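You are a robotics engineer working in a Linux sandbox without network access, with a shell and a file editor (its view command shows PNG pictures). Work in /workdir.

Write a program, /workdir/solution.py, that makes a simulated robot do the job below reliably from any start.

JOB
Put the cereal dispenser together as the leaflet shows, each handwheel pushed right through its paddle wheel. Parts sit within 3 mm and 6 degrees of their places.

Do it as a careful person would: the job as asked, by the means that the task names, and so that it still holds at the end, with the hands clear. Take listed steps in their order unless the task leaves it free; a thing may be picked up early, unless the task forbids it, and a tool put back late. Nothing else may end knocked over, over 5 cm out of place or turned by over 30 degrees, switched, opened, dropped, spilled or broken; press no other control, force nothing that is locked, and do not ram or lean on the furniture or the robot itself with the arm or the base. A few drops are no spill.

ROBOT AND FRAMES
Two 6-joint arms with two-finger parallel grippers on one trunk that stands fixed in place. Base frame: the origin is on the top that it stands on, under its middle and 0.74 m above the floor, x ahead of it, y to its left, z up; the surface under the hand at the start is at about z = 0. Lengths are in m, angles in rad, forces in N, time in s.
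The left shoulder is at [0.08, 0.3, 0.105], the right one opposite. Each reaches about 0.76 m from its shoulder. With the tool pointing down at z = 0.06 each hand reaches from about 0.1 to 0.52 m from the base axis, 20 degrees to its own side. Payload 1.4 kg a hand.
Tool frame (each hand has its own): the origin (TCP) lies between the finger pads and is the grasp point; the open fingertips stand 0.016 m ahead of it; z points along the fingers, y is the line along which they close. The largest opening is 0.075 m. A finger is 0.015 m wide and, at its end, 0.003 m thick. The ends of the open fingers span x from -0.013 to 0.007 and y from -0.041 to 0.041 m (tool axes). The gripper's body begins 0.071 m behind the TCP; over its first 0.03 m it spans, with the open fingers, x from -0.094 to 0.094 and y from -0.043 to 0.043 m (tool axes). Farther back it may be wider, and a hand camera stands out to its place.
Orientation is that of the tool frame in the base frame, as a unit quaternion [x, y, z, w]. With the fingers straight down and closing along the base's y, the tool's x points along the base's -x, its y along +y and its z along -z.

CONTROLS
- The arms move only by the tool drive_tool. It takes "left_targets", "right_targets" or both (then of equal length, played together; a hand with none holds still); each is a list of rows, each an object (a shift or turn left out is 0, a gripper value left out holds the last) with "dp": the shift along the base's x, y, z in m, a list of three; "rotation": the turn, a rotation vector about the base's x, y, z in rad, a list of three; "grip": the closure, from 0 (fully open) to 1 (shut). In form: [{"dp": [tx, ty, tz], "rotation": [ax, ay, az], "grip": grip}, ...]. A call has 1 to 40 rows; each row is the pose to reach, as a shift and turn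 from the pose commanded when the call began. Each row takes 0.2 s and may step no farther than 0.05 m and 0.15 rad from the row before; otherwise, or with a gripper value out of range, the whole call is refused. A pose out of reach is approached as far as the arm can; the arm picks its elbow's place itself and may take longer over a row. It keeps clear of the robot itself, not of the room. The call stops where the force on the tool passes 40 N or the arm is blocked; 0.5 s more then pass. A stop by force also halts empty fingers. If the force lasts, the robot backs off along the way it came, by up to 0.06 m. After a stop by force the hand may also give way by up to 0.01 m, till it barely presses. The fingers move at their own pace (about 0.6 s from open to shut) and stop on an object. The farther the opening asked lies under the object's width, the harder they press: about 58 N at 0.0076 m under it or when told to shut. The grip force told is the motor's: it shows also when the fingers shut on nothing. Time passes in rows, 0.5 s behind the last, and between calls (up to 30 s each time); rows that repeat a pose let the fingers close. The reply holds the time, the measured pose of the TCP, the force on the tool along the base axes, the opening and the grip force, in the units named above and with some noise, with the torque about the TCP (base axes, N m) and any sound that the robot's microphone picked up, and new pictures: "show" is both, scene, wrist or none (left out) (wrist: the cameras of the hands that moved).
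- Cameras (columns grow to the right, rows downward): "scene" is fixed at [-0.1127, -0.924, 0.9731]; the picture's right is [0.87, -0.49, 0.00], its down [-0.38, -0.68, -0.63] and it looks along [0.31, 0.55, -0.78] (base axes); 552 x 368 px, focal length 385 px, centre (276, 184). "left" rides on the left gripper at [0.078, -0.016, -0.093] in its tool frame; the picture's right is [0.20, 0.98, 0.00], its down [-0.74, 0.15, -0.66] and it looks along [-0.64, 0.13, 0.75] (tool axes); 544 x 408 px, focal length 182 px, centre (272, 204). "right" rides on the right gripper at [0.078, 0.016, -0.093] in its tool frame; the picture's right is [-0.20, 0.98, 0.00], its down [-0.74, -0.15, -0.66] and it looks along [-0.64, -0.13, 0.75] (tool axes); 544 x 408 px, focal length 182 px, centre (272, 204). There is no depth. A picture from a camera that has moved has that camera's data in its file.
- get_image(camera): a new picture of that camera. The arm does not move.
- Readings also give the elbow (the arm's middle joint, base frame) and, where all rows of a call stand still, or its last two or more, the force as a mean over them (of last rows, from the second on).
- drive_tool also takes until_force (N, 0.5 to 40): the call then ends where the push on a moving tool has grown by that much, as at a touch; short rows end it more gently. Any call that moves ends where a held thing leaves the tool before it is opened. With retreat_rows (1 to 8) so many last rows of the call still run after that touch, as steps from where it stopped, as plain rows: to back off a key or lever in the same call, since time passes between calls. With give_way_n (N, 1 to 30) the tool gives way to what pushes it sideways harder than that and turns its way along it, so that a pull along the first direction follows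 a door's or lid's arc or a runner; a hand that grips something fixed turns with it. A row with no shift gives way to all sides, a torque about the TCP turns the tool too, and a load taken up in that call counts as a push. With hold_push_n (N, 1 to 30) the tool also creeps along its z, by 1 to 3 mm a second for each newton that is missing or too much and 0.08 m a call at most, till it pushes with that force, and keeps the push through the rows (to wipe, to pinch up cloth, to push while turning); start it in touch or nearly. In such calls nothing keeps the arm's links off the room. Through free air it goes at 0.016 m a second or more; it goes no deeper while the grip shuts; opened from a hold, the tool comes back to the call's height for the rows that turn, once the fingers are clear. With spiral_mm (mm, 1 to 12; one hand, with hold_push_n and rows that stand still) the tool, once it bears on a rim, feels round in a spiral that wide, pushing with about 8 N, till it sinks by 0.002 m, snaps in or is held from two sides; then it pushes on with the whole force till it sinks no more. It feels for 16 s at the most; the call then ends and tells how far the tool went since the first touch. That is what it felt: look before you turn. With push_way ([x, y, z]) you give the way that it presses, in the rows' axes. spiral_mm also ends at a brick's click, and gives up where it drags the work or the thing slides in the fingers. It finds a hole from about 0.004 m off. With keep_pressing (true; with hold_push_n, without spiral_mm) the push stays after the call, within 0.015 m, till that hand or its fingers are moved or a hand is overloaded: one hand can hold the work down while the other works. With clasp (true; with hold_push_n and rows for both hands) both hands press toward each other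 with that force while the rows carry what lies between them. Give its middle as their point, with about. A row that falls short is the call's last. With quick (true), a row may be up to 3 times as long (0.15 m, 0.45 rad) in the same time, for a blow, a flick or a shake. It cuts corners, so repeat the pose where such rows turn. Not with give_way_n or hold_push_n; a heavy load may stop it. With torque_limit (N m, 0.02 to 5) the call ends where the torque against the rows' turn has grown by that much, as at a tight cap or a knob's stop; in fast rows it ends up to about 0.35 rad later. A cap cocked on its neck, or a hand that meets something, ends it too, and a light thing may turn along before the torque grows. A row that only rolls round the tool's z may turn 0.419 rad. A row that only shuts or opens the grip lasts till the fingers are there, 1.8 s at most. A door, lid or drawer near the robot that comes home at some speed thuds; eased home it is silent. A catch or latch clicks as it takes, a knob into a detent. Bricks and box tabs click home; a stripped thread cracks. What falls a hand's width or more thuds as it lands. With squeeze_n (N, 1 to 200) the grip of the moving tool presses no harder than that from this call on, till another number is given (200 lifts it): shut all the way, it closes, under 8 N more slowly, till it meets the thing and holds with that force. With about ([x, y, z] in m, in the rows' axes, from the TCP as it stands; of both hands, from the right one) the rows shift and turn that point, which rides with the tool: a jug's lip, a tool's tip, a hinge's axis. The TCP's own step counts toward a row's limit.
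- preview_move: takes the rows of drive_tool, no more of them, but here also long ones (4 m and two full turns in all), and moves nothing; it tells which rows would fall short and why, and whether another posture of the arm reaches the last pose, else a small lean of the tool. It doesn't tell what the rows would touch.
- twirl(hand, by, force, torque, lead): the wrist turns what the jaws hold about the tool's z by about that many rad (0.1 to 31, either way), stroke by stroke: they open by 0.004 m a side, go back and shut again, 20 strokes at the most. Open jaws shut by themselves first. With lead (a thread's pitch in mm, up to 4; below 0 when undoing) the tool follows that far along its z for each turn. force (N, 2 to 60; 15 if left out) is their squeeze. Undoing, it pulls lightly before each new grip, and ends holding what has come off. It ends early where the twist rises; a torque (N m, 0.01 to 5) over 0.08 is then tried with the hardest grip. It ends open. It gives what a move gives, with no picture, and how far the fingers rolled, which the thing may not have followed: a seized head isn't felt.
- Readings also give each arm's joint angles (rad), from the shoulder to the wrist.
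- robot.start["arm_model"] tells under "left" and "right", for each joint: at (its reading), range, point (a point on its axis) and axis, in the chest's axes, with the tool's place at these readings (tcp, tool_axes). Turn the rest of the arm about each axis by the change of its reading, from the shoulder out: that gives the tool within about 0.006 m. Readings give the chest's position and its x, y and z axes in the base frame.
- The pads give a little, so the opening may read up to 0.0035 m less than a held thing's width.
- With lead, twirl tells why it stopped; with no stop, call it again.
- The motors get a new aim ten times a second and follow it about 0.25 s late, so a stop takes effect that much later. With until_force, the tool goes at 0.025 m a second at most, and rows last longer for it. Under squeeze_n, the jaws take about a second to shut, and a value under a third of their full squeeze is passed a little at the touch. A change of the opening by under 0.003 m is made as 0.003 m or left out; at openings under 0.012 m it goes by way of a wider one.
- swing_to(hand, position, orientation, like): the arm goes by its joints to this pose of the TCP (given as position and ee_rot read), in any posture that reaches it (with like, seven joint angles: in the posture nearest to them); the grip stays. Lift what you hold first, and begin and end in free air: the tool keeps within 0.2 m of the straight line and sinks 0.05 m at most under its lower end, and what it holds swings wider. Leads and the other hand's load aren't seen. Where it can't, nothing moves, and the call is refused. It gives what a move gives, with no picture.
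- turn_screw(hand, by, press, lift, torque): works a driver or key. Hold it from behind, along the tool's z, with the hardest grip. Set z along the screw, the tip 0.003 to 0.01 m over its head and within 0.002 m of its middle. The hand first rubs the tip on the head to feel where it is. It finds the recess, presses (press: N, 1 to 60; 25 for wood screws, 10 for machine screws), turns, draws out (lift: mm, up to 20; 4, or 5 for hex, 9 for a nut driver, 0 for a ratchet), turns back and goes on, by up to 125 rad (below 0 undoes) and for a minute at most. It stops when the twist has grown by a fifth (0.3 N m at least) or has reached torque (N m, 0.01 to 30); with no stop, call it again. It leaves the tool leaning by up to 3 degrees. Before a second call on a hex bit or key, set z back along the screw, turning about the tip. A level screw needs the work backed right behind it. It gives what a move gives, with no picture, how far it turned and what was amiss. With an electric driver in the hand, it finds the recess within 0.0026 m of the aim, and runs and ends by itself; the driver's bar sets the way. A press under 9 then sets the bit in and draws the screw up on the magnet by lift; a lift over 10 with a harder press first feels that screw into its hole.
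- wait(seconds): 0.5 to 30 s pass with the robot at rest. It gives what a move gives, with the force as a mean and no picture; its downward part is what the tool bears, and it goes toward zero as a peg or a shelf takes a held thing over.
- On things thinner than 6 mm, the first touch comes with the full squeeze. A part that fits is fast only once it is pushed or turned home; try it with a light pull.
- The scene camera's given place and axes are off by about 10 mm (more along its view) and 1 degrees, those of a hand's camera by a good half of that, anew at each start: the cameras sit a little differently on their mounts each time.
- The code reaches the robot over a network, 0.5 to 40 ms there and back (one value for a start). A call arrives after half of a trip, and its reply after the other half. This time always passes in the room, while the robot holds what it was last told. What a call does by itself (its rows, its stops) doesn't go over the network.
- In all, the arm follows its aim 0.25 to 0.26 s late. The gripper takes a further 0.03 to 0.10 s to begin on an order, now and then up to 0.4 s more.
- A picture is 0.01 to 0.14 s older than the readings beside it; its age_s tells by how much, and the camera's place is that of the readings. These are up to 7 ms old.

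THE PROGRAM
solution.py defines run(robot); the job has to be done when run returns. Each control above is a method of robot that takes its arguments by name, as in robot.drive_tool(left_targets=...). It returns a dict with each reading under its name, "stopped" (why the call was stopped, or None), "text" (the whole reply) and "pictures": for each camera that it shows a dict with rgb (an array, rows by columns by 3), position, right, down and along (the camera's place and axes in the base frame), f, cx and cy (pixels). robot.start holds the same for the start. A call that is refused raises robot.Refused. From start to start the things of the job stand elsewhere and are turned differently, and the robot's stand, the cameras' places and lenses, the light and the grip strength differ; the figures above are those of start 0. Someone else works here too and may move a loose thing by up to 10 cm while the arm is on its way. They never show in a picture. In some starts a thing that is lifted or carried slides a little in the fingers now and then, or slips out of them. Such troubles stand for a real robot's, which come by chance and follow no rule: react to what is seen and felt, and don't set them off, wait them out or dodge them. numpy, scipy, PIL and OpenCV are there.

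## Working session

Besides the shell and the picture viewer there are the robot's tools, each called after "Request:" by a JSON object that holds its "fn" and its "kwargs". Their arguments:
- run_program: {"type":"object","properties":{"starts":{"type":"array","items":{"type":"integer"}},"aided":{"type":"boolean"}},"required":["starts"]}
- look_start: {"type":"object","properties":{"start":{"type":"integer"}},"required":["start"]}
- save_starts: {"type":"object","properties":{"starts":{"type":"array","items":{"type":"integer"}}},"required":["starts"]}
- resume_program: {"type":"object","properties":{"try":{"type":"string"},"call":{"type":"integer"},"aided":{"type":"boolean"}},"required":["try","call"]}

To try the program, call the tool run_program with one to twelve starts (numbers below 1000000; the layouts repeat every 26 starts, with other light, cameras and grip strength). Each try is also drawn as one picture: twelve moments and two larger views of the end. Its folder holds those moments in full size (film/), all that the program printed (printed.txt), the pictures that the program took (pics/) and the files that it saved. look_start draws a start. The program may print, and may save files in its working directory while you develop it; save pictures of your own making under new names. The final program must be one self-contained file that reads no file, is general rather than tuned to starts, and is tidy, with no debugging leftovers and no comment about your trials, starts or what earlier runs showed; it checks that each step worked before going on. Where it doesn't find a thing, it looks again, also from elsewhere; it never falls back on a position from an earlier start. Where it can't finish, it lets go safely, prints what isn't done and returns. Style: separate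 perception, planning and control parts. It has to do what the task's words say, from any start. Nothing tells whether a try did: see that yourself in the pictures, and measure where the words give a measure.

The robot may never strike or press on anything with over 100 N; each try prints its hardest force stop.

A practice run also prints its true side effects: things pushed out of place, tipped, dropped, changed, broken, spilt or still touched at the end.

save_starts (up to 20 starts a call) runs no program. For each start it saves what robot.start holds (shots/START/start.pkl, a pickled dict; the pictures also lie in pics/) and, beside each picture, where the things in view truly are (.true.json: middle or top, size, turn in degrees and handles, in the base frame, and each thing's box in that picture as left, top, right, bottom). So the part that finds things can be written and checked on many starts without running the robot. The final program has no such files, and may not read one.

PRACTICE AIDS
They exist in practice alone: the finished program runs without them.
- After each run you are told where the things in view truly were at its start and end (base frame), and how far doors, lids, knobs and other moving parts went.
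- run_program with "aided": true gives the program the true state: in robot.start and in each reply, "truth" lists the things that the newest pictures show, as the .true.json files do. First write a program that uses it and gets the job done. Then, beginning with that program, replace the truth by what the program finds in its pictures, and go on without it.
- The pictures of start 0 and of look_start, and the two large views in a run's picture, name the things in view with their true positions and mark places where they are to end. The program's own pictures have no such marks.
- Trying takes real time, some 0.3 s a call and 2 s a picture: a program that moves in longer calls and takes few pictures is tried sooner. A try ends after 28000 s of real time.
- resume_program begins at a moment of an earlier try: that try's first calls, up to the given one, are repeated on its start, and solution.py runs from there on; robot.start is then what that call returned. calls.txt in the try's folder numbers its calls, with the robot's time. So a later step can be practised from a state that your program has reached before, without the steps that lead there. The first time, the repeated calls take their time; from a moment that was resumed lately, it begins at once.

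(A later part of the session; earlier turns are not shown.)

```bash
cd /workdir; cat src/p_job.py
```

```text
# ======================================================================================
# The job: looking round, moving one part after the other, and coping with troubles
# ======================================================================================

SURVEY = {"left": (-55, -10), "right": (65, 25, -25, -70)}
WHOLE_TABLE = np.mgrid[0.08:0.5:0.05, -0.85:0.36:0.05, 0.02:1].reshape(3, -1).T
MOST_STEPS, DOUBTFUL = 70, 0.95


def overview(hand, azimuth):
    """A tool pose near the shoulder from which the camera sees much of the table."""
    return tool_pose(hand, posture(hand, azimuth * DEG, np.array(0.17), np.array(0.205), 20 * DEG))


class Job:
    def __init__(self, robot):
        self.world = World(robot.start)
        self.eyes = Eyes(robot, self.world)
        self.hands = {name: Hand(robot, self.world, self.eyes, name) for name in SIDES}
        self.planner = None
        for camera in ("scene", "left", "right"):
            self.eyes.study(camera, robot.start["pictures"][camera])

    def survey(self):
        for hand in self.hands.values():
            hand.rise()
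        for name, azimuths in SURVEY.items():
            for k, azimuth in enumerate(azimuths):
                self.hands[name].go(overview(name, azimuth), WIDEST * (1 - k % 2 * 0.6))
                self.hands[name].look()
            self.hands[name].park()
        self.eyes.look("scene")
        self.search()
        self.world.drop_spares()
        self.world.rests = [(part.pose() @ at(0, 28, -7), (16, 7, 10)) for part in self.world.known() if "handwheel" in part.name]
        self.planner = Planner(self.world)

    def look_from(self, candidates, visited, watched=()):
        """Looks from the first of the lookouts that a hand gets to."""
        for _, name, pose in candidates[:3]:
            visited.append((name, pose))
            with suppress(Trouble):
                self.hands[other(name)].park()
                self.hands[name].go(pose, WIDEST)
                return self.hands[name].look(watched).fits
        return {}

    def search(self):
        """Looks from one place after another for the parts whose places are not known."""
        visited = []
        for count in range(1, 15):
            if not self.world.missing():
                break
            nearness = [np.exp(-(norm((WHOLE_TABLE - part.middle())[:, :2]) / (0.06 if part.known else 0.12)) ** 2)
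                        for part in self.world.missing() if part.pose()[:2, 3].any()]
            odds = sum(near / (near.sum() + 0.1) for near in nearness) + np.full(len(WHOLE_TABLE), 0.25 / len(WHOLE_TABLE))
            self.look_from(lookouts(self.world, WHOLE_TABLE, odds, visited), visited)
            if count % 4 == 0:
                self.eyes.look("scene")

    def inspect(self, seats, visited):
        """Looks at seated parts from where they show best. Tells which of them showed."""
        parts = [seat.part for seat in seats]
        near = lookouts(self.world, np.array([part.middle() for part in parts]), np.ones(len(parts)), visited)[:40]
        shown = lambda entry: entry[0] * np.minimum(self.eyes.would_show(*entry[1:], parts), 120).sum()
        return set(self.look_from(sorted(near, key=shown, reverse=True), visited, parts))

    def verify(self, seat, shown):
        """Looks again at a part that did not show in its seat, or seemed to be off it, and reopens the seat if it is."""
        part, visited, seat.suspect = seat.part, [], False
        for _ in range(3):
            if shown and len(visited) >= (2 if seat.fault() > DOUBTFUL else seat.shallow):
                break
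            shown = part in self.inspect([seat], visited)
        if not shown and part.misses > 2:
            part.lose()
            raise Change(f"the {part.name} is not in its place")
        seat.sound = seat.fault() < DOUBTFUL
        if not seat.sound and part.times_moved < MOST_MOVES:
            part.unseat()
            raise Change(f"the {part.name} does not sit right")

    def carry_out(self, move):
        hand, part, hold = self.hands[move.put.hand], move.part, move.take
        self.hands[other(hand.name)].park()
        try:
            if not part.held():
                hand.take(part, move.take)
            hold = move.put
            put = move.put if part is self.planner.stand else self.planner.as_held(move)
            if put is None:
                raise Trouble(f"the {part.name} cannot be put there as it is held")
            part.relabel(put.tool @ part.local, put.place.pose)
            shown = hand.put(part, put, move.seat)
        except Trouble as trouble:
            self.world.setbacks.append((hold, trouble.gravity))
            raise
        part.times_moved += 1
        if move.seat:
            self.verify(move.seat, shown)

    def recover(self):
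        """After a trouble, finds out whether the hands still have what they held."""
        for part in self.world.held():
            hand = self.hands[part.parent.hand]
            hand.look([part])
            hand.look([part])
            if hand.has_lost(part):
                part.lose()
            elif part is self.planner.stand:
                with suppress(Trouble):
                    hand.let_go(part, None)
        self.eyes.look("scene")

    def last_check(self):
        """Looks over the whole dispenser, and again at each part on its outside that seems to have shifted."""
        seats, visited, shown = self.planner.seats, [], set()
        for _ in range(3):
            shown |= self.inspect([seat for seat in seats if seat.part not in shown and seat.part.name != "paddle wheel"] or seats, visited)
        for seat in seats:
            if "lid" in seat.part.name or "handwheel" in seat.part.name:
                self.verify(seat, seat.part in shown)

    def step(self):
        """Does the next thing that is to be done. Tells whether there was one."""
        if not self.world.held():
            self.search()
            for seat in self.planner.seats:
                if seat.suspect and seat.taken() and not any(part.parent is seat.part for part in self.world.parts):
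                    self.verify(seat, False)
        if not self.planner.open_seats():
            self.last_check()
            return False
        move = self.planner.next_move()
        if move is None:
            raise DeadEnd(f"the hands find no way to put the {self.planner.open_seats()[0].part.name} in")
        self.carry_out(move)
        return True

    def assemble(self):
        self.survey()
        for _ in range(MOST_STEPS):
            try:
                if not self.step():
                    return
            except Trouble as trouble:
                print(f"Trying again, as {trouble}.")
                self.recover()
        raise DeadEnd("too many attempts have failed")

    def finish(self):
        """Lays down what is still held, takes the hands away, has a last look and tells what is not done."""
        for _ in range(3):
            for part in self.world.held():
                move = next(filter(self.planner.has_routes, self.planner.lay_down(part)), None)
                if move:
                    with suppress(Trouble):
                        self.carry_out(move)
        for hand in self.hands.values():
            with suppress(Trouble):
                hand.park()
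        if self.planner is None:
            print("Not done: nothing has been put together.")
            return
        with suppress(Trouble):
            self.hands["left"].go(overview("left", -70), WIDEST)
            self.hands["left"].look()
        undone = [seat.part.name for seat in self.planner.seats if not (seat.taken() and seat.sound)]
        print(f"Not done, or not in its place: {', '.join(undone)}." if undone else "The dispenser is put together.")


def run(robot):
    job = Job(robot)
    try:
        job.assemble()
    except (DeadEnd, Trouble) as reason:
        print(f"Stopping, as {reason}.")
    finally:
        job.finish()
```

```bash
cd /workdir; cat src/k_plan.py
```

```text
# ======================================================================================
# Planning: how to hold a part
# ======================================================================================

LEAST_GAP, LEAST_ROOM, LIFT = 5 * MM, 0.06, 0.025 * UP


class Place:
    """A pose for a part, with the way along which it comes out and the parts that it sits on or in."""

    def __init__(self, pose, way=LIFT, supports=()):
        self.pose, self.way, self.supports = pose, way, tuple(supports)


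class Hold:
    """A way for a hand to hold a part at a place. The empty hand comes and goes by the shift back."""

    def __init__(self, hand, grasp, place, tool, back, cost):
        self.hand, self.grasp, self.place, self.tool, self.back, self.cost = hand, grasp, place, tool, back, cost


def reaches(world, hand, kind, place, grasps, taking):
    """The tool poses of each grasp's variants at a place (or a stack of them), and how awkward each is."""
    slants = kind.slants if taking and not place.supports else np.zeros(1)
    tips = at(z=14) @ turned(rot_x(slants)) @ at(z=-14)
    variants = kind.symmetries[:, None] @ np.array([g.pose for g in grasps])[:, None, None] @ tips
    tools = place.pose[..., None, None, None, :, :] @ variants
    q, lifted = (joints_for(hand, pose) for pose in (tools, shifted(tools, place.way)))
    spare = np.minimum(world.tools[hand].spare(q), world.tools[hand].spare(lifted))
    costs = (np.array([g.cost for g in grasps])[:, None, None] + np.abs(slants) / (8 * DEG)
             + 2 * ramp(spare, 0.25, LEAST_ROOM) ** 2 + 0.6 * (q[..., 4] - np.pi / 2) ** 2 + 0.05 * q[..., 5] ** 2)
    for failed, gravity in world.setbacks:
        unlike = (apart(tools, failed.tool) / 0.03) ** 2 + (angle_between(tools, failed.tool) / (20 * DEG)) ** 2
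        costs += (failed.hand == hand) * gravity * np.exp(-unlike)
    costs[(spare < LEAST_ROOM * min(grasps[0].margins, world.caution)) | (tools[..., 2, 2] > -0.2)] = np.inf
    return tools.reshape(tools.shape[:-4] + (-1, 4, 4)), costs.reshape(costs.shape[:-2] + (-1,))


def holds(world, hand, part, place, room, grasps, taking):
    """The best hold for each of the grasps that the hand can use at a place. The room has the part there."""
    found = {}
    if not grasps:
        return found
    tools, costs = reaches(world, hand, part.kind, place, grasps, taking)
    openings = np.array([g.opening if taking else g.release() for g in grasps])
    top = carry(place.pose, part.kind.skin)[:, 2].max()
    for opening in set(openings):
        which, variant = np.nonzero(np.isfinite(costs) & (openings == opening)[:, None])
        if not len(which):
            continue
        tool, body = tools[which, variant], Body(world.tools[hand], room, opening)
        rise = np.maximum(top - carry(tool, [[0, 0, 0.016]])[:, :, 2], 0) + 0.012
        backs = [rise * UP, rise * tool[:, :3, 2] / np.minimum(tool[:, 2:3, 2], -0.5)]
        if part.kind.tipped(place.pose):
            backs.append(0 * rise + 0.04 * place.pose[:3, 2] + 0.015 * UP)
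        for back in backs:
            q = joints_for(hand, np.stack([shifted(tool, shift) for shift in (0, back / 2, back, place.way / 2, place.way)]))
            gap = body.clearance(q.reshape(-1, 6), (part,) + place.supports).reshape(5, -1).min(0)
            spare = body.spare(q[2])
            total = costs[which, variant] + 3 * ramp(gap, 0.012, LEAST_GAP) ** 2 + ramp(spare, 0.15, 0.03)
            for k in np.flatnonzero((gap > LEAST_GAP * min(grasps[0].margins, world.caution)) & (spare > 0.03)):
                grasp = grasps[which[k]]
                if grasp not in found or total[k] < found[grasp].cost:
                    found[grasp] = Hold(hand, grasp, place, tool[k], back[k], total[k])
    return found


# ======================================================================================
# Planning: the leaflet's steps, and what to move next
# ======================================================================================

GENTLY, FIRMLY = ((2.2, 2.5), (3.4, 2.5), (4.6, 2.5)), ((2, 5), (3.5, 8), (5, 11))


class Seat:
    """Where a part belongs on its support. It comes in against the way, engaging over the last depth of it.

    Till it is snug, the hand feels round in spirals, each with a radius and an aim beyond the seat; a part that has
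    none is set between rails. The hand lets go if no more than the slack is left. A leaning tool aims ahead by the
    lead, as it sags under a load and gives way when it presses. All is in millimetres.
    """

    def __init__(self, part, support, local, way, depth, feels=GENTLY, snug=3.0, slack=4.0, lead=0.0):
        self.part, self.support, self.local = part, support, local
        self.way, self.depth, self.feels = (np.array(size) * MM for size in (way, depth, feels))
        self.snug, self.slack, self.lead = snug * MM, slack * MM, lead * MM
        self.shallow, self.attempts, self.suspect, self.sound = depth < 10, 0, False, False
        self.play = spread((1, 1, 0.4), (0.4, 15 if "wheel" in part.name else 0.4, 0.07 / part.kind.radius))

    def taken(self):
        return self.support is None or self.part.parent is self.support.part

    def pose(self, site=None):
        """The pose as the parts under it stand now, or with the stand at another site."""
        if self.support is None:
            return self.part.pose() if site is None else site
        real = site is None and self.support.taken()
        return (self.support.part.pose() if real else self.support.pose(site)) @ self.local

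    def direction(self):
        return self.pose()[:3, :3] @ unit(self.way)

    def pose_at(self, gap):
        return shifted(self.pose(), gap * self.direction())

    def stages(self):
        """Gaps to reach in turn, past the rim and home, each with the shortfalls that count as snug and as enough."""
        past_rim = (self.depth - 4 * MM, 1.2 * MM, 3 * MM) if self.shallow else (self.depth - 7 * MM, 2.8 * MM, 3.5 * MM)
        return past_rim, (0.0, self.snug, self.slack)

    def across(self, radii, angles):
        """Shifts across the way."""
        return np.stack([radii * np.cos(angles), radii * np.sin(angles)], -1) @ np.linalg.svd(self.direction()[None])[2][1:]

    def next_aim(self):
        """Where to try next: in the middle at first and now and then, else to one side after another."""
        self.attempts += 1
        return self.across((self.attempts % 4 != 1) * 2.4 * MM, 2.3 * self.attempts)

    def spiral(self, middle, inner, outer):
        """Poses that go once round a pose, ever wider and back to it; on a shallow seat they turn to and fro as well."""
        count = int(3.5 * (inner + outer) / (1.5 * MM)) + 2
        shifts = self.across(np.r_[np.linspace(inner, outer, count), outer / 2, 0], np.r_[np.linspace(0, 7, count), 7.5, 0])
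        wiggles = self.shallow * 3 * DEG * np.r_[np.sin(0.9 * np.arange(count + 1)), 0]
        return shifted(middle @ turned(rot_z(wiggles)), shifts)

    def off_centre(self):
        """How far the play of the parts under it has shifted the seat sideways."""
        return (self.pose() - self.pose(self.place().supports[-1].pose()))[:3, 3] * [1, 1, 0]

    def misfit(self, gap):
        """How far the part's leading end is off its pose at that gap: across the way at most, and along it."""
        skin, along = self.part.kind.skin, self.direction()
        heights = skin @ unit(self.way)
        leading = skin[heights < heights.min() + 8 * MM]
        errors = carry(self.part.pose(), leading) - carry(self.pose_at(gap), leading)
        return norm(errors - np.outer(errors @ along, along)).max(), (np.mean(errors @ along) + np.max(errors @ along)) / 2

    def fault(self):
        """How far the part sits off its seat, as a share of what can be told from a fit; a wheel may have any spin."""
        error = offset(self.local, self.part.local)
        error[4] *= "wheel" not in self.part.name
        error[:2] *= 0.6 if self.part.kind.shape.clear or self.support.part.kind.shape.clear else 1
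        perched = self.misfit(0.0)[1] / (0.5 * self.depth) if self.shallow else 0.0
        on_rail = abs(error[3]) / (1.7 * DEG) if not len(self.feels) else 0.0
        return max(norm(error[:3]) / (3 * MM), norm(error[3:]) / (6 * DEG), perched, on_rail)

    def place(self, site=None):
        pose, supports, seat = self.pose(site), [], self.support
        while seat:
            supports, seat = supports + [seat.part], seat.support
        return Place(pose, pose[:3, :3] @ self.way, supports)


def leaflet_seats(world):
    """The seats in the leaflet's order; the stand's x runs from its orange label to its green one."""
    def twins(name):
        return sorted(world.named(name), key=lambda part: carry(inverse(stand.part.pose()), part.middle())[0])

    def coloured(name):
        return world.named("orange " + name) + world.named("green " + name)

    stand = Seat(world.named("stand")[0], None, at(), (0, 0, 0), 0)
    tray = Seat(world.named("tray")[0], stand, at(z=16), (0, 0, 20), 5, (), 3, 5.5)
    bridge = Seat(world.named("bridge")[0], stand, at(z=116), (0, 0, 29), 20)
    chutes = [Seat(part, bridge, at(x, 0, -10), (0, 0, 25), 16) for part, x in zip(twins("chute"), (-WINDOW_X, WINDOW_X))]
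    paddles = [Seat(part, chute, at(z=51), (0, 0, 42), 22) for part, chute in zip(twins("paddle wheel"), chutes)]
    wheels = [Seat(part, chute, at(0, -10.3, HOLE_Z), (0, -70, 0), 61, FIRMLY, 2.0)
              for part, chute in zip(coloured("handwheel"), chutes)]
    hoppers = [Seat(part, chute, at(z=60), (0, 0, 17), 6, GENTLY, 2.5, 3, 2.5) for part, chute in zip(twins("hopper"), chutes)]
    lids = [Seat(part, hopper, at(z=123), (0, 0, 16), 7, GENTLY, 2.5, 3, -2.5) for part, hopper in zip(coloured("lid"), hoppers)]
    return [tray, bridge] + chutes + paddles + wheels + hoppers + lids


class Move:
    """Taking a part and putting it on its seat or, with none, on the table, where the onward hold takes it again."""

    def __init__(self, part, take, put, seat=None, onward=None):
        self.part, self.take, self.put, self.seat, self.onward = part, take, put, seat, onward
        self.cost = take.cost + put.cost


PARKED = {"left": posture("left", 65 * DEG, np.array(0.25), np.array(0.23), 25 * DEG),
          "right": posture("right", -95 * DEG, np.array(0.3), np.array(0.23), 25 * DEG)}
SITES = frame(np.mgrid[0.28:0.345:0.015, -0.34:-0.11:0.02, 0:1].reshape(3, -1, 1).transpose(1, 2, 0),
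              rot_z(np.array([-98, -90, -82]) * DEG)).reshape(-1, 4, 4)
LOOKOUTS = np.array([  # distance from the shoulder's axis, height, pitch
    (140, 180, 15), (200, 200, 20), (280, 190, 10), (360, 190, 10), (250, 300, 40), (350, 300, 35), (280, 380, 60)]) * [MM, MM, DEG]
TABLE_SPOTS = np.mgrid[0.1:0.45:0.02, -0.8:0.38:0.02, 0:1].reshape(3, -1, 1).transpose(1, 2, 0)
UNREACHABLE, MOST_MOVES, SPACING = 12.0, 4, 0.016


def other(hand):
    return "left" if hand == "right" else "right"


class Planner:
    def __init__(self, world):
        self.world, self.seats = world, leaflet_seats(world)
        self.stand = self.seats[0].support.part
        self.site = self.reviewed = None

    def open_seats(self):
        return [seat for seat in self.seats if not seat.taken()]

    def room(self, layout, hand, idle=None):
        idle = PARKED[other(hand)] if idle is None else idle
        return Room(layout, self.world.rests + arm_boxes(other(hand), idle))

    def holds(self, part, place, layout, taking, grasps=None):
        """For each hand, the best hold for each grasp."""
        return {hand: holds(self.world, hand, part, place, self.room({**layout, part: place.pose}, hand),
                            list(part.kind.grasps if grasps is None else grasps[hand]), taking) for hand in SIDES}

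    def source(self, part, layout):
        """Where a part is. One that hangs in its seat has to come out by the seat's way, and the stand is not lifted."""
        if part is self.stand:
            return Place(layout[part], 0 * UP)
        for seat in self.seats:
            place = seat.place()
            if seat.part.kind is part.kind and seat.support.taken() and apart(place.pose, layout[part]) < seat.depth + 0.02:
                return Place(layout[part], place.way, place.supports)
        return Place(layout[part])

    def present_hold(self, part):
        """How a part is held now, in the form in which holds are planned."""
        grasp = Grasp(inverse(part.local), part.grasp.width, part.grasp.opening, margins=0.4)
        hold = Hold(part.parent.hand, grasp, Place(part.pose()), part.parent.pose(), 0 * UP, 0.0)
        return {hold.hand: {grasp: hold}, other(hold.hand): {}}

    def as_held(self, move):
        """The hold at the end of a move, now that the part is in the fingers, or None if it is not possible."""
        place = move.seat.place() if move.seat else move.put.place
        puts = self.holds(move.part, place, self.world.layout(), False, self.present_hold(move.part))
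        return next(iter(puts[move.put.hand].values()), None)

    def direct(self, part, goal, layout, seat=None):
        if part.held():
            takes = self.present_hold(part)
            puts = self.holds(part, goal, layout, False, takes)
            return [Move(part, takes[hand][grasp], put, seat) for hand in SIDES for grasp, put in puts[hand].items()]
        puts = self.holds(part, goal, layout, False)
        takes = self.holds(part, self.source(part, layout), layout, True, puts)
        moves = [Move(part, take, puts[hand][grasp], seat) for hand in SIDES for grasp, take in takes[hand].items()]
        return sorted(moves, key=lambda move: move.cost)

    def layout_before(self, seat, layout, site=None):
        """How things will stand when it is this seat's turn."""
        earlier = self.seats[:self.seats.index(seat)]
        moved = {} if site is None else {self.stand: site}
        return {**layout, **moved, **{s.part: s.pose(site) for s in earlier if site is not None or not s.taken()}}

    def spots(self, part, layout, keep_free):
        """Poses in which the part can lie on the table, and a cost for how near they are to other things.

        Parts that are left out of the layout could be cleared away, at a cost.
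        """
        kind = part.kind
        lies = kind.lies[:1] + [kind.nearest_lie(part.pose())] * int(kind.tipped(part.pose()))
        step = (10 if kind.radius > 0.1 else 22.5) * DEG
        poses = np.concatenate([frame(TABLE_SPOTS, rot_z(kind.headings(lie, step))).reshape(-1, 4, 4) @ lie for lie in lies])
        fixed = [box for hand in SIDES for box in arm_boxes(hand, PARKED[hand])]
        room = Room({p: pose for p, pose in layout.items() if p is not part}, self.world.rests + fixed + keep_free)
        gaps = room.floor_gaps(carry(poses, kind.skin)).min(1)
        poses, costs = poses[gaps > SPACING], 2.5 * ramp(gaps[gaps > SPACING], 0.06, SPACING) ** 2
        for p, pose in self.world.layout().items():
            if p not in layout and p is not part:
                costs += 2 * (Room({p: pose}, []).floor_gaps(carry(poses, kind.skin)).min(1) < SPACING + 0.01)
        return poses, costs

    def keep_free(self, part):
        """The table around the stand, where no part is to be set down; tall ones keep farther off."""
        margin = 45 if part.kind.middle[2] > 0.05 else 5
        here, site = self.stand.pose(), self.seats[0].support.pose(self.site)
        return [(here @ at(z=10), (145, 67, 10)), (site @ at(0, -margin, 10), (140 + margin, 62 + 2 * margin, 10))]

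    def rough_costs(self, part, poses, partners, taking):
        """The least cost at each pose, by reach alone, of a hold together with its partner at the other end."""
        best = np.full(len(poses), np.inf)
        for hand, paired in partners.items():
            grasps = sorted(paired, key=lambda grasp: paired[grasp].cost)[:10]
            near = np.flatnonzero(norm((poses[:, :3, 3] - arm_root(hand))[:, :2]) < 0.62)
            for rows in np.array_split(near, len(near) // 200 + 1) if grasps and len(near) else []:
                costs = reaches(self.world, hand, part.kind, Place(poses[rows]), grasps, taking)[1].min(-1)
                best[rows] = np.minimum(best[rows], (costs + [paired[g].cost for g in grasps]).min(-1))
        return best

    def set_aside(self, seat, layout, keep_free=()):
        """Moves that lay a part on the table where it can be taken to its seat from, the best first."""
        part = seat.part
        if part.times_moved >= MOST_MOVES and not part.held():
            return []
        source = Place(part.pose()) if part.held() else self.source(part, layout)
        takes = self.present_hold(part) if part.held() else self.holds(part, source, layout, True)
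        later = self.layout_before(seat, layout, self.site)
        finals = self.holds(part, seat.place(self.site), later, False)
        poses, costs = self.spots(part, layout, self.keep_free(part) + list(keep_free))
        costs += 2 * apart(poses, source.pose) + 2 * apart(poses, seat.pose(self.site))
        costs[(apart(poses, source.pose) < 0.03) & (angle_between(poses, source.pose) < 15 * DEG) & (not part.held())] = np.inf
        totals = costs + self.rough_costs(part, poses, takes, False)
        totals[np.isfinite(totals)] += self.rough_costs(part, poses[np.isfinite(totals)], finals, True)
        moves = []
        for _ in range(120):
            k = np.argmin(totals) if len(totals) else None
            if k is None or totals[k] > min([move.cost + 0.3 for move in moves], default=1e9):
                break
            totals[(apart(poses, poses[k]) < 0.03) & (angle_between(poses, poses[k]) < 12 * DEG)] += 0.5
            totals[k], spot = np.inf, Place(poses[k])
            again = self.holds(part, spot, later, True, finals)
            onward = min((Move(part, hold, finals[hand][grasp]) for hand in SIDES for grasp, hold in again[hand].items()),
                         key=lambda move: move.cost, default=None)
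            for hand, puts in self.holds(part, spot, layout, False, takes).items() if onward else []:
                for grasp, put in puts.items():
                    moves.append(Move(part, takes[hand][grasp], put, onward=onward.take))
                    moves[-1].cost += onward.cost + costs[k]
        return sorted(moves, key=lambda move: move.cost)

    def lay_down(self, part):
        """Moves that only get a held part safely onto the table."""
        layout, takes = self.world.layout(), self.present_hold(part)
        poses, costs = self.spots(part, layout, [])
        costs += 3 * apart(poses, part.pose()) + self.rough_costs(part, poses, takes, False)
        for pose in poses[np.argsort(costs)[:40]]:
            for hand, puts in self.holds(part, Place(pose), layout, False, takes).items():
                yield from (Move(part, takes[hand][grasp], put) for grasp, put in puts.items())

    def site_cost(self, site, takers, bound=np.inf):
        """How awkward the rest of the job is with the stand at this site; a part may have to change hands first."""
        total = 0.0
        for seat in self.open_seats()[::-1]:
            if total < bound:
                found = self.holds(seat.part, seat.place(site), self.layout_before(seat, {}, site), False)
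                total += min([hold.cost + 6 * max(hold.cost - 1.2, 0) + 2.5 * (hand not in takers[seat])
                              for hand in SIDES for hold in found[hand].values()] + [UNREACHABLE])
        return total

    def in_the_way(self, site, layout):
        """The seats whose parts lie where the stand would pass on its way to the site."""
        sweep = Room({}, [(blend(self.stand.pose(), site, share) @ at(z=10), (140, 62, 10)) for share in (0.3, 0.65, 1.0)])
        return [seat for seat in self.open_seats() if seat.part in layout
                and sweep.gaps(carry(layout[seat.part], seat.part.kind.skin) * [1, 1, 0]).min() < 0.012]

    def choose_site(self, layout):
        """Where the stand should be for the hands to work on it with ease, or None if it may as well stay."""
        here = self.stand.pose()
        takers = {seat: [hand for hand, found in self.holds(seat.part, Place(seat.part.pose()), {}, True).items() if found]
                  for seat in self.open_seats()}
        least, best = self.site_cost(here, takers) - 2.5, None
        sites = SITES[Room({}, self.world.rests).floor_gaps(carry(SITES, self.stand.kind.skin)).min(1) > 0.012]
        efforts = [20 * apart(site, here) + 6 * angle_between(site, here) + 2 * len(self.in_the_way(site, layout)) for site in sites]
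        for k in np.argsort(efforts)[:60]:
            cost = efforts[k] + self.site_cost(sites[k], takers, least - efforts[k] - 1)
            if cost < least - 1:
                least, best = cost + 0.7, sites[k]
        return best

    def shift_stand(self, layout):
        """Moves that bring the stand to a handy site, or clear its way there."""
        here = self.stand.pose()
        if self.stand.times_moved >= MOST_MOVES:
            self.site = None
        elif self.reviewed is None or apart(here, self.reviewed) > 0.015 or angle_between(here, self.reviewed) > 5 * DEG:
            self.reviewed, self.site = here, self.choose_site(layout)
        if self.site is not None:
            blockers, slide = self.in_the_way(self.site, layout), Place(self.site, 0 * UP)
            for seat in blockers:
                yield from self.set_aside(seat, layout)[:3]
            if blockers:
                yield from self.make_way(self.set_aside(blockers[0], self.bare(blockers[0].part)))
            else:
                yield from self.direct(self.stand, slide, layout)[:4]
                yield from self.make_way(self.direct(self.stand, slide, self.bare(self.stand)))
        self.site = None

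    def bare(self, part):
        """The layout without the loose parts but this one."""
        loose = [seat.part for seat in self.open_seats() if seat.part is not part]
        return {p: pose for p, pose in self.world.layout().items() if p not in loose}

    def hinders(self, other, move):
        """Whether a loose part keeps a move from being made."""
        layout = {**self.bare(move.part), other: other.pose()}
        gap = Room({other: other.pose()}, []).floor_gaps(carry(move.put.place.pose, move.part.kind.skin)).min()
        return (move.onward and gap < SPACING + 0.002) or not all(
            holds(self.world, hold.hand, move.part, hold.place, self.room({**layout, move.part: hold.place.pose}, hold.hand),
                  [hold.grasp], hold is not move.put) for hold in (move.take, move.put, move.onward) if hold)

    def make_way(self, wanted):
        """Moves that clear away what hinders one of the wanted moves, the one that is least hindered first."""
        layout = self.world.layout()
        hindered = [([seat for seat in self.open_seats() if seat.part in layout and seat.part is not move.part
                      and self.hinders(seat.part, move)], move) for move in wanted[:10]]
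        for seats, move in sorted(hindered, key=lambda entry: len(entry[0]) + 9 * (not entry[0]))[:3]:
            half = np.abs(move.part.kind.skin).max(0) / MM + 60
            for seat in seats:
                yield from self.set_aside(seat, layout, [(hold.place.pose, half) for hold in (move.take, move.put)])[:2]

    def will_be_blocked(self, seat, layout):
        """Whether the growing dispenser would keep the hands from a part that is needed later."""
        later = self.layout_before(seat, layout)
        if self.direct(seat.part, seat.place(), later):
            return False
        takes = self.holds(seat.part, self.source(seat.part, layout), later, True)
        return min([hold.cost for hand in SIDES for hold in takes[hand].values()], default=UNREACHABLE) > 3.5

    def moves(self):
        """What could be moved next, the best first."""
        layout, seats = self.world.layout(), self.open_seats()
        first = seats[0]
        for seat in seats:
            if seat.part.held():
                if seat is first and self.stand.known:
                    yield from (move for move in self.direct(seat.part, seat.place(), layout, seat) if move.put.cost < 5)
                yield from self.set_aside(seat, layout)[:8]
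                yield from self.lay_down(seat.part)
                return
        if not (first.part.known and self.stand.known):
            return
        yield from self.shift_stand(layout)
        for seat in seats[1:]:
            if seat.part.known and self.will_be_blocked(seat, layout):
                yield from self.set_aside(seat, layout)[:3]
        direct = self.direct(first.part, first.place(), layout, first)
        yield from (move for move in direct if move.cost < 6)
        yield from sorted(self.set_aside(first, layout) + direct, key=lambda move: move.cost + 2 * (move.seat is None))[:8]
        bare = self.bare(first.part)
        yield from self.make_way(self.direct(first.part, first.place(), bare, first))
        yield from self.make_way(self.set_aside(first, bare))

    def has_routes(self, move):
        part, tool, layout = move.part, self.world.tools[move.put.hand], self.world.layout()
        joints = lambda hold, shift: joints_for(tool.hand, shifted(hold.tool, shift))
        empty = Body(tool, self.room(layout, tool.hand), move.take.grasp.opening)
        laden = Body(tool, self.room({p: pose for p, pose in layout.items() if p is not part}, tool.hand), move.take.grasp.width,
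                     carry(inverse(move.take.tool) @ move.take.place.pose, part.kind.skin))
        lifted = tool.joints() if part.held() else joints(move.take, move.take.place.way)
        return ((part is self.stand or Route(laden, lifted, joints(move.put, move.put.place.way)).find() is not None)
                and (part.held() or Route(empty, PARKED[tool.hand], joints(move.take, move.take.back)).find() is not None))

    def next_move(self):
        """The best move that the arms find their way for; with none at the usual margins, narrower ones are tried."""
        for self.world.caution in (1.0, 0.45):
            for move in filter(self.has_routes, islice(self.moves(), 40)):
                return move
        return None


def showing(world, hand, poses, points):
    """How well, from 0 to 1, each of some points shows to a hand's camera past the open fingers, from each tool pose."""
    mount, balls = world.cameras[hand].local, gripper_balls(hand, WIDEST)[:FINGER_COUNT + 11]
    seen, centres = carry(inverse(poses @ mount), points), carry(inverse(mount), balls[:, :3])
    hidden = np.any(unit(seen) @ unit(centres).T > np.cos((balls[:, 3] + 6 * MM) / norm(centres)), -1)
    return ramp(unit(seen)[..., 2], 0.6, 0.85) * np.minimum(0.25 / norm(seen), 1) * ~hidden


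def lookouts(world, points, weights, visited):
    """Hands and tool poses from which to look at weighted points, the best first; what has been looked at counts less."""
    ranked = []
    for hand, pose in visited:
        weights = weights * (1 - 0.8 * showing(world, hand, pose, points))
    for hand, tool in world.tools.items():
        body = Body(tool, Room(world.layout(), arm_boxes(other(hand), PARKED[other(hand)])), WIDEST)
        q = np.concatenate([posture(hand, azimuth * DEG, *LOOKOUTS.T) for azimuth in range(-110, 111, 15)])
        q = np.concatenate([q + [0, 0, 0, 0, lean, roll] for lean, roll in ((0, 0), (0, -1.2), (0, 1.2), (-0.5, 0), (0.5, 0))])
        poses = tool_pose(hand, q[(tool.spare(q) > 0.1) & (body.clearance(q) > 0.03)])
        merits = showing(world, hand, poses, points) ** 2 @ weights
        for earlier_hand, earlier in visited:
            merits *= ramp(apart(poses @ world.cameras[hand].local, earlier @ world.cameras[earlier_hand].local), -0.02, 0.2)
        ranked += [(merit, hand, pose) for merit, pose in zip(merits, poses)]
    return sorted(ranked, key=lambda entry: -entry[0])
```

```bash
cd /workdir; cat src/j_room.py; cat src/m_control.py
```

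```text
# ======================================================================================
# Planning: keeping clear of the room
# ======================================================================================

FIXTURES = [(at(0, 0, 55), (48, 48, 55)), (at(-45, 0, 250), (45, 30, 150)),
            (at(60, 300, 10), (36, 100, 10)), (at(60, -300, 10), (36, 100, 10)),
            (at(470, 100, 0, rot_y(25 * DEG)) @ at(50, 0, 150), (50, 350, 150))]
FAR_ENOUGH, FINGER_TRUST, TREMOR_ROOM, OVERHEAD = 0.06, 6 * MM, 3 * MM, 0.165
FOOT_OFFSET, FOOT_HALF = np.array([0.007, 0, 0]), np.array([0.029, 0.109, 0.062])
OWN_RADII = np.r_[0.047, LINK_RADII[:5] - 4 * MM]
LEVERS = np.array([0.5, 0.5, 0.4, 0.3, 0.25, 0.15])


class Room:
    """Boxes around the fixtures, the parts of a layout and the arm that rests."""

    def __init__(self, layout, extras):
        boxes = [(pose, np.array(half) * MM, None) for pose, half in FIXTURES + extras]
        boxes += [(pose @ frame(centre), half, part) for part, pose in layout.items() for centre, half in part.kind.shape.boxes]
        poses, self.halves, self.owners = (np.array(column) for column in zip(*boxes))
        self.centres, self.axes = poses[:, :3, 3], poses[:, :3, :3]
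        self.reach = (np.abs(self.axes) @ self.halves[..., None])[..., 0] + FAR_ENOUGH

    def gaps(self, points, trusted=()):
        """Each point's distance from the nearest box; the trusted parts count as a little farther off."""
        flat = points.reshape(-1, 3)
        near = np.all((self.centres + self.reach > flat.min(0)) & (self.centres - self.reach < flat.max(0)), 1)
        axes = self.axes[near].transpose(2, 0, 1)
        local = axes.astype(np.float32) @ flat.T.astype(np.float32) - np.sum(axes * self.centres[near], 2, np.float32)[..., None]
        outside = np.maximum(np.abs(local) - self.halves[near].T[..., None].astype(np.float32), 0)
        distances = np.sqrt(np.sum(outside * outside, 0))
        distances[[owner in trusted for owner in self.owners[near]]] += FINGER_TRUST
        return distances.min(0, initial=1.0).reshape(points.shape[:-1])

    def floor_gaps(self, points, below=0.14, cell=4 * MM):
        """Each point's distance, as seen from above, from the boxes that begin below that height."""
        free = np.ones(np.ceil((TABLE_HIGH - TABLE_LOW) / cell).astype(int)[::-1], np.uint8)
        signs = np.stack(np.meshgrid(*3 * [(-1, 1)]), -1).reshape(-1, 3)
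        for centre, axes, half in zip(self.centres, self.axes, self.halves):
            corners = centre + signs * half @ axes.T
            if corners[:, 2].min() < below:
                cv2.fillConvexPoly(free, cv2.convexHull(np.round((corners[:, :2] - TABLE_LOW) / cell).astype(np.int32)), 0)
        gaps = cv2.distanceTransform(np.pad(free[1:-1, 1:-1], 1), cv2.DIST_L2, 5) * cell
        cells = np.clip(np.round((points[..., :2] - TABLE_LOW) / cell).astype(int), 0, np.array(free.shape[::-1]) - 1)
        return gaps[cells[..., 1], cells[..., 0]]


class Body:
    """An arm in a room, with its opening and the points of what it carries, in the tool's axes."""

    def __init__(self, tool, room, opening, load=np.zeros((0, 3))):
        self.hand, self.spare, self.room, self.laden = tool.hand, tool.spare, room, len(load) > 0
        self.misreading = tool.misreading()
        self.balls = np.concatenate([gripper_balls(tool.hand, opening), np.c_[load, np.full(len(load), 2 * MM)]])

    def own_gaps(self, q):
        """The gaps from the hand to the arm's own shoulder, links and foot; the robot goes by its readings for these."""
        points, axes, tool = arm_chain(self.hand, q - self.misreading)
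        hand, own = carry(tool, self.balls[:, :3]), np.concatenate([points[:, 1:2], link_centres(points, axes)[:, :5]], 1)
        foot = norm(np.maximum(np.abs(hand - (arm_root(self.hand) + FOOT_OFFSET) * [1, 1, 0]) - FOOT_HALF, 0))
        return np.minimum((norm(hand[:, :, None] - own[:, None]) - OWN_RADII).min(2), foot) - self.balls[:, 3] - TREMOR_ROOM

    def clearance(self, q, trusted=None):
        """The least gap to the room and to the arm itself. Fingers may come near the trusted parts and the table."""
        points, axes, tool = arm_chain(self.hand, q)
        hand, radii = carry(tool, self.balls[:, :3]), self.balls[:, 3]
        fingers, rest = hand[:, :FINGER_COUNT], hand[:, FINGER_COUNT:]
        credit = 0.0 if trusted is None else FINGER_TRUST
        gaps = [np.minimum(self.room.gaps(fingers, trusted or ()), fingers[..., 2] + credit) - radii[:FINGER_COUNT],
                np.minimum(self.room.gaps(rest), rest[..., 2]) - radii[FINGER_COUNT:],
                self.room.gaps(link_centres(points, axes)) - LINK_RADII, self.own_gaps(q)]
        return np.minimum(np.concatenate(gaps, 1).min(1), FAR_ENOUGH)


def posture(hand, azimuth, radius, height, pitch):
    """Joint angles that put the tool that far from the shoulder's axis and over the table, leaning outward."""
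    pose = frame(arm_root(hand) * [1, 1, 0], rot_z(azimuth)) @ frame(np.stack([radius, 0 * radius, height], -1), rot_y(-pitch) @ FINGERS_DOWN)
    return joints_for(hand, pose)


def arm_boxes(hand, q):
    """Boxes, as (pose, half sizes in millimetres), around an arm; the robot wants much room at its links."""
    points, axes, tool = arm_chain(hand, q)
    boxes = [(frame(centre), 3 * [radius / MM + 45 - 15 * (k < 3)]) for k, (centre, radius) in enumerate(zip(link_centres(points, axes), LINK_RADII))]
    return boxes + [(frame(arm_root(hand) - 0.03 * UP), (48, 48, 78)), (tool @ at(6, 0, -115), (103, 50, 50)),
                    (tool @ at(-30, 0, -26), (45, 50, 42))]


def between(start, end, spacing):
    shares = np.linspace(0, 1, int(np.abs(end - start) @ LEVERS / spacing) + 2)
    return start + shares[:, None] * (end - start)


def dense(path, spacing):
    return np.concatenate([between(a, b, spacing)[:-1] for a, b in zip(path, path[1:])] + [path[-1:]])


class Route:
    """Finds a way between two postures. An empty hand keeps over the height of all loose things where it can."""

    def __init__(self, body, start, goal):
        self.body, self.ends, self.climb = body, np.array([start, goal]), 0.0
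        self.end_gaps, self.end_tools = body.clearance(self.ends), tool_pose(body.hand, self.ends)

    def lay_nodes(self):
        """Postures near each end, and travelling postures in between."""
        body, tools = self.body, self.end_tools
        nearby = [shifted(tool, height * way) for tool in tools for way in (UP, -tool[:3, 2])
                  for height in (0.015, 0.03, 0.05, 0.08, 0.11)]
        random = np.random.default_rng(0)
        for tool in tools:
            sizes = random.uniform(0.1, 1, (130, 1))
            shifts = sizes * (0.13 * UP + 0.05 * random.normal(size=(130, 3)))
            twists = Rotation.from_rotvec(sizes * 0.25 * random.normal(size=(130, 3))).as_matrix()
            nearby += list(frame(tool[:3, 3] + shifts, twists @ tool[:3, :3]))
        radius, height, pitch = np.meshgrid(np.arange(0.13, 0.42, 0.07), np.arange(0.07, 0.45, 0.06), np.arange(0, 61, 20) * DEG)
        levels = posture(body.hand, 0.0, radius.ravel(), height.ravel(), pitch.ravel())
        nodes, groups = [joints_for(body.hand, np.array(nearby))], [-1 - np.arange(len(nearby))]
        for heading in self.ends[:, 0]:
            for roll in self.ends[:, 5]:
                nodes.append(np.c_[np.full(len(levels), heading), levels[:, 1:5], np.full(len(levels), roll)])
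                groups.append(np.arange(len(levels)))
        usable = body.spare(np.concatenate(nodes)) > 0.07
        self.nodes, self.groups = np.concatenate(nodes)[usable], np.concatenate(groups)[usable]

    def slack(self, q, margin):
        """The clearance beyond the margin, which shrinks toward the two ends."""
        travel = np.abs(q[:, None] - self.ends) @ LEVERS
        gaps = self.body.clearance(q) - np.minimum((self.end_gaps - 3 * MM + 0.06 * travel).min(1), margin)
        places, ends = tool_pose(self.body.hand, q)[:, :3, 3], self.end_tools[:, :3, 3]
        lowest = (ends[:, 2] - 0.05 + self.climb * norm(places[:, None, :2] - ends[:, :2])).min(1)
        return np.minimum(gaps, places[:, 2] - np.minimum(lowest, OVERHEAD))

    def is_straight(self, margin):
        return self.passable(*self.ends, margin)

    def passable(self, a, b, margin):
        q = between(a, b, 0.015)
        return all(len(part) == 0 or self.slack(part, margin).min() >= 0 for part in (q[2::4], q))

    def search(self, margin, patience=120):
        clear = self.slack(self.nodes, margin) >= 0
        nodes, groups = np.concatenate([self.ends, self.nodes[clear]]), np.r_[-1000, -1001, self.groups[clear]]
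        places = tool_pose(self.body.hand, nodes)[:, :3, 3]
        lengths = norm((nodes[:, None] - nodes) * LEVERS) + norm(places[:, None] - places)
        linked = (np.argsort(np.argsort(lengths, 1), 1) < 12) | (groups[:, None] == groups)
        lengths, checked = (lengths + 0.01) * (linked | linked.T), set()
        for _ in range(patience):
            before = dijkstra(csr_matrix(lengths), indices=1, return_predecessors=True)[1]
            if before[0] < 0:
                break
            path = [0]
            while path[-1] != 1:
                path.append(before[path[-1]])
            failed = [(a, b) for a, b in zip(path, path[1:])
                      if (a, b) not in checked and not self.passable(nodes[a], nodes[b], margin)]
            if not failed:
                return self.shortened(list(nodes[path]), margin)
            checked.update(zip(path, path[1:]))
            for a, b in failed:
                lengths[a, b] = lengths[b, a] = 0
        return None

    def shortened(self, path, margin):
        for k in range(len(path) - 2):
            for skip in range(len(path) - 1, k + 1, -1):
                if self.passable(path[k], path[skip], margin):
                    del path[k + 1:skip]
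                    break

    def find(self):
        self.lay_nodes()
        for self.climb, margin in ((1.4, 0.028), (0.0, 0.028), (0.0, 0.018), (0.0, 0.01), (0.0, 0.006))[self.body.laden:]:
            path = self.ends if self.is_straight(margin) else self.search(margin)
            if path is not None:
                return path
        return None


# ======================================================================================
# Control: moving an arm and its fingers
# ======================================================================================

TREMOR = np.array([1.3, 1.0, -1.0, 1.0, 1.0, 1.0])
ROW_SHIFT, ROW_TURN, MOST_ROWS, STOP_GAP = 0.048, 0.145, 40, 1.2 * DEG


class Trouble(Exception):
    """Something did not work as planned; the gravity tells how much that speaks against trying it the same way again."""

    gravity = 1.8


class Change(Trouble):
    """A thing has moved or slipped, so the plan no longer holds."""

    gravity = 0.6


class Cramped(Trouble):
    """A row came too near the robot itself, or a joint's stop."""


class DeadEnd(Exception):
    """The job cannot be finished."""


def dead_bands(q):
    """How far each joint's aim has to lead before it moves; shoulder and elbow stick more as they bear more."""
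    upper = UPPER_ARM * np.sin(q[..., 1])
    fore = (rot_y(q[..., 1] + q[..., 2] - np.pi / 2) @ FOREARM)[..., 0]
    bands = np.zeros(q.shape) + [0.4, 0.45, 0.75, 1.42, 1.0, 0.78]
    bands[..., 1] += np.abs(4.5 * upper + 3.0 * fore + 0.1)
    bands[..., 2] += np.abs(2.1 * fore)
    return bands * DEG


def paced(q, durations):
    """Resamples postures so that each step lasts one row; the durations of the given steps are in rows."""
    clock = np.r_[0, np.cumsum(durations + 1e-9)]
    ticks = np.linspace(0, clock[-1], int(np.ceil(clock[-1])) + 1)[1:]
    return np.stack([np.interp(ticks, clock, joint) for joint in q.T], 1)


class Arm:
    """Drives one arm to true poses. Its aim is the posture last commanded, as the motors read it."""

    def __init__(self, robot, world, hand):
        self.robot, self.world, self.hand, self.tool = robot, world, hand, world.tools[hand]
        self.aim, self.reply, self.vigour = self.tool.q.copy(), robot.start, np.ones(6)

    def send(self, rows, grip=None):
        base, poses = tool_pose(self.hand, self.aim), tool_pose(self.hand, rows)
        targets = [{"dp": (pose[:3, 3] - base[:3, 3]).tolist(), "rotation": rot_log(pose[:3, :3] @ base[:3, :3].T).tolist()}
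                   for pose in poses]
        if grip is not None:
            targets[0]["grip"] = float(np.clip(1 - grip / WIDEST, 0, 1))
        try:
            self.reply = self.robot.drive_tool(**{self.hand + "_targets": targets})
        except self.robot.Refused as refusal:
            raise Trouble(f"a move was refused: {refusal}") from refusal
        self.world.note(self.reply)
        self.aim = self.tool.q.copy()
        if self.reply["stopped"]:
            raise Trouble(f"the {self.hand} arm {self.reply['stopped']}")
        if "short by" in self.reply["text"]:
            raise Cramped(f"the {self.hand} arm does not reach there")
        self.aim = rows[-1].copy()

    def readings_for(self, pose):
        """The joints' readings for a true pose. Where a joint is at its stop, the tool leans rather than leave its place."""
        q, error = joints_for(self.hand, pose) - self.tool.misreading(), self.tool.misreading()
        free = (q > LOWER + STOP_GAP) & (q < UPPER - STOP_GAP)
        q = np.clip(q, LOWER + STOP_GAP, UPPER - STOP_GAP)
        for _ in range(0 if free.all() else 4):
            reached, weights = tool_pose(self.hand, q + error), 1 / spread(1, 3)
            slopes = jacobian(self.hand, q + error, reached)[:, free] * weights[:, None]
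            q[free] += np.linalg.lstsq(slopes, offset(reached, pose) * weights, rcond=1e-3)[0]
        return q

    def drive(self, rows, grip=None):
        """Runs through postures, as the motors read them, with more rows where a step is too long."""
        steps, rows = [], np.clip(rows, LOWER + STOP_GAP, UPPER - STOP_GAP)
        for a, b in zip([self.aim, *rows], rows):
            poses = tool_pose(self.hand, np.array([a, b]))
            count = int(max(apart(*poses) / ROW_SHIFT, angle_between(*poses) / ROW_TURN)) + 1
            steps += list(np.linspace(a, b, count + 1)[1:])
        for chunk in np.array_split(np.array(steps), (len(steps) - 1) // MOST_ROWS + 1):
            self.send(chunk, grip)

    def trembling(self, rows, tail, strength=1.0):
        """Adds the small to and fro that frees the joints from their friction, dying away over the tail."""
        sizes = strength * np.r_[np.full(len(rows), 1.65), np.linspace(1.95, 1.05, tail), 0]
        rows = np.concatenate([rows, np.repeat(rows[-1:], tail + 1, 0)])
        return rows + (sizes * (-1) ** np.arange(len(rows)))[:, None] * TREMOR * self.vigour * dead_bands(rows)

    def learn_from_rest(self):
        """In free air and after a tremor the arm should rest where it is aimed; a joint that stuck needs more vigour."""
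        errors = self.tool.q - self.aim
        self.vigour = np.clip(self.vigour + 0.15 * ramp(np.abs(errors), 0.25 * DEG, 0.5 * DEG) - 0.03, 0.95, 1.35)
        self.aim += errors * (0.6 + 0.35 * ramp(np.abs(errors), 1 * DEG, 2.5 * DEG))

    def travel(self, path, body, grip=None, settle=False):
        """Follows true postures, slower where little room is left and toward the ends."""
        q = dense(path, 0.006)
        poses = tool_pose(self.hand, q)
        turns_by = angle_between(poses[1:], poses[:-1])
        strides = np.maximum(apart(poses[1:], poses[:-1]), 0.2 * turns_by)
        gone = np.cumsum(strides)
        speeds = np.minimum(np.clip(0.8 * body.clearance(q[1:]), 0.011, 0.04), 0.01 + 0.6 * np.minimum(gone, gone[-1] - gone))
        rows = paced(q, np.maximum(strides / speeds, np.maximum(turns_by, np.abs(np.diff(q, axis=0)).max(1)) / 0.125))
        lead = 0.8 * dead_bands(rows) * np.tanh(np.diff(rows, axis=0, prepend=q[:1]) / 0.006)
        rows = rows - self.tool.misreading()
        self.drive(np.concatenate([rows + lead, self.trembling(rows[-1:], 7) if settle else rows[-1:] + lead[-1:]]), grip)
        self.aim = np.clip(self.aim, self.tool.q - 3 * DEG, self.tool.q + 3 * DEG)
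        if settle:
            self.learn_from_rest()

    def glide(self, targets, step=4 * MM, tail=8, free=True):
        """Moves the tool straight through true poses, freed from friction."""
        poses = [self.tool.pose()]
        for target in targets:
            start = poses[-1]
            count = int(max(apart(start, target), 0.12 * angle_between(start, target)) / step) + 1
            poses += [blend(start, target, share) for share in np.linspace(0, 1, count + 1)[1:]]
        rows = np.array([self.readings_for(pose) for pose in poses[1:]])
        lead = 0.2 * dead_bands(rows) * np.tanh(np.diff(rows, axis=0, prepend=self.tool.q[None]) / 0.006)
        lead[-1] = 0
        try:
            self.drive(self.trembling(rows + lead, tail))
        except Cramped:
            self.drive(self.trembling(rows[np.argmin(norm(rows - self.aim)):], tail, 0.45))
        if free:
            if apart(self.tool.pose(), poses[-1]) > 6 * MM and norm(self.reply[self.hand + "_contact_force"]) > 12:
                raise Trouble(f"the {self.hand} hand has met something")
            self.learn_from_rest()

    def sweep(self, poses):
        """Leads the tool through true poses that lie close together, one for each row."""
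        self.drive(self.trembling(joints_for(self.hand, poses) - self.tool.misreading(), 2))

    def haul(self, path):
        """Moves the tool along true poses against a drag, aiming ahead by as much as the soft joints give."""
        lead, k = np.zeros(6), 0
        for _ in range(len(path) + 14):
            wanted = self.readings_for(path[k])
            self.drive(np.linspace(self.aim, wanted + lead, 4)[1:])
            lead = np.clip(lead + 0.8 * (wanted - self.tool.q), -30 * DEG, 30 * DEG)
            behind = apart(self.tool.pose(), path[k])
            if (k == len(path) - 1 and behind < 5 * MM) or norm(self.reply[self.hand + "_contact_force"]) > 30:
                break
            k = min(k + (behind < 0.012), len(path) - 1)

    def relax(self):
        count = int(np.abs(self.aim - self.tool.q).max() / (3 * DEG)) + 1
        self.drive(np.linspace(self.aim, self.tool.q, count + 1)[1:])

    def grip(self, opening):
        self.send(self.aim[None], opening)
```

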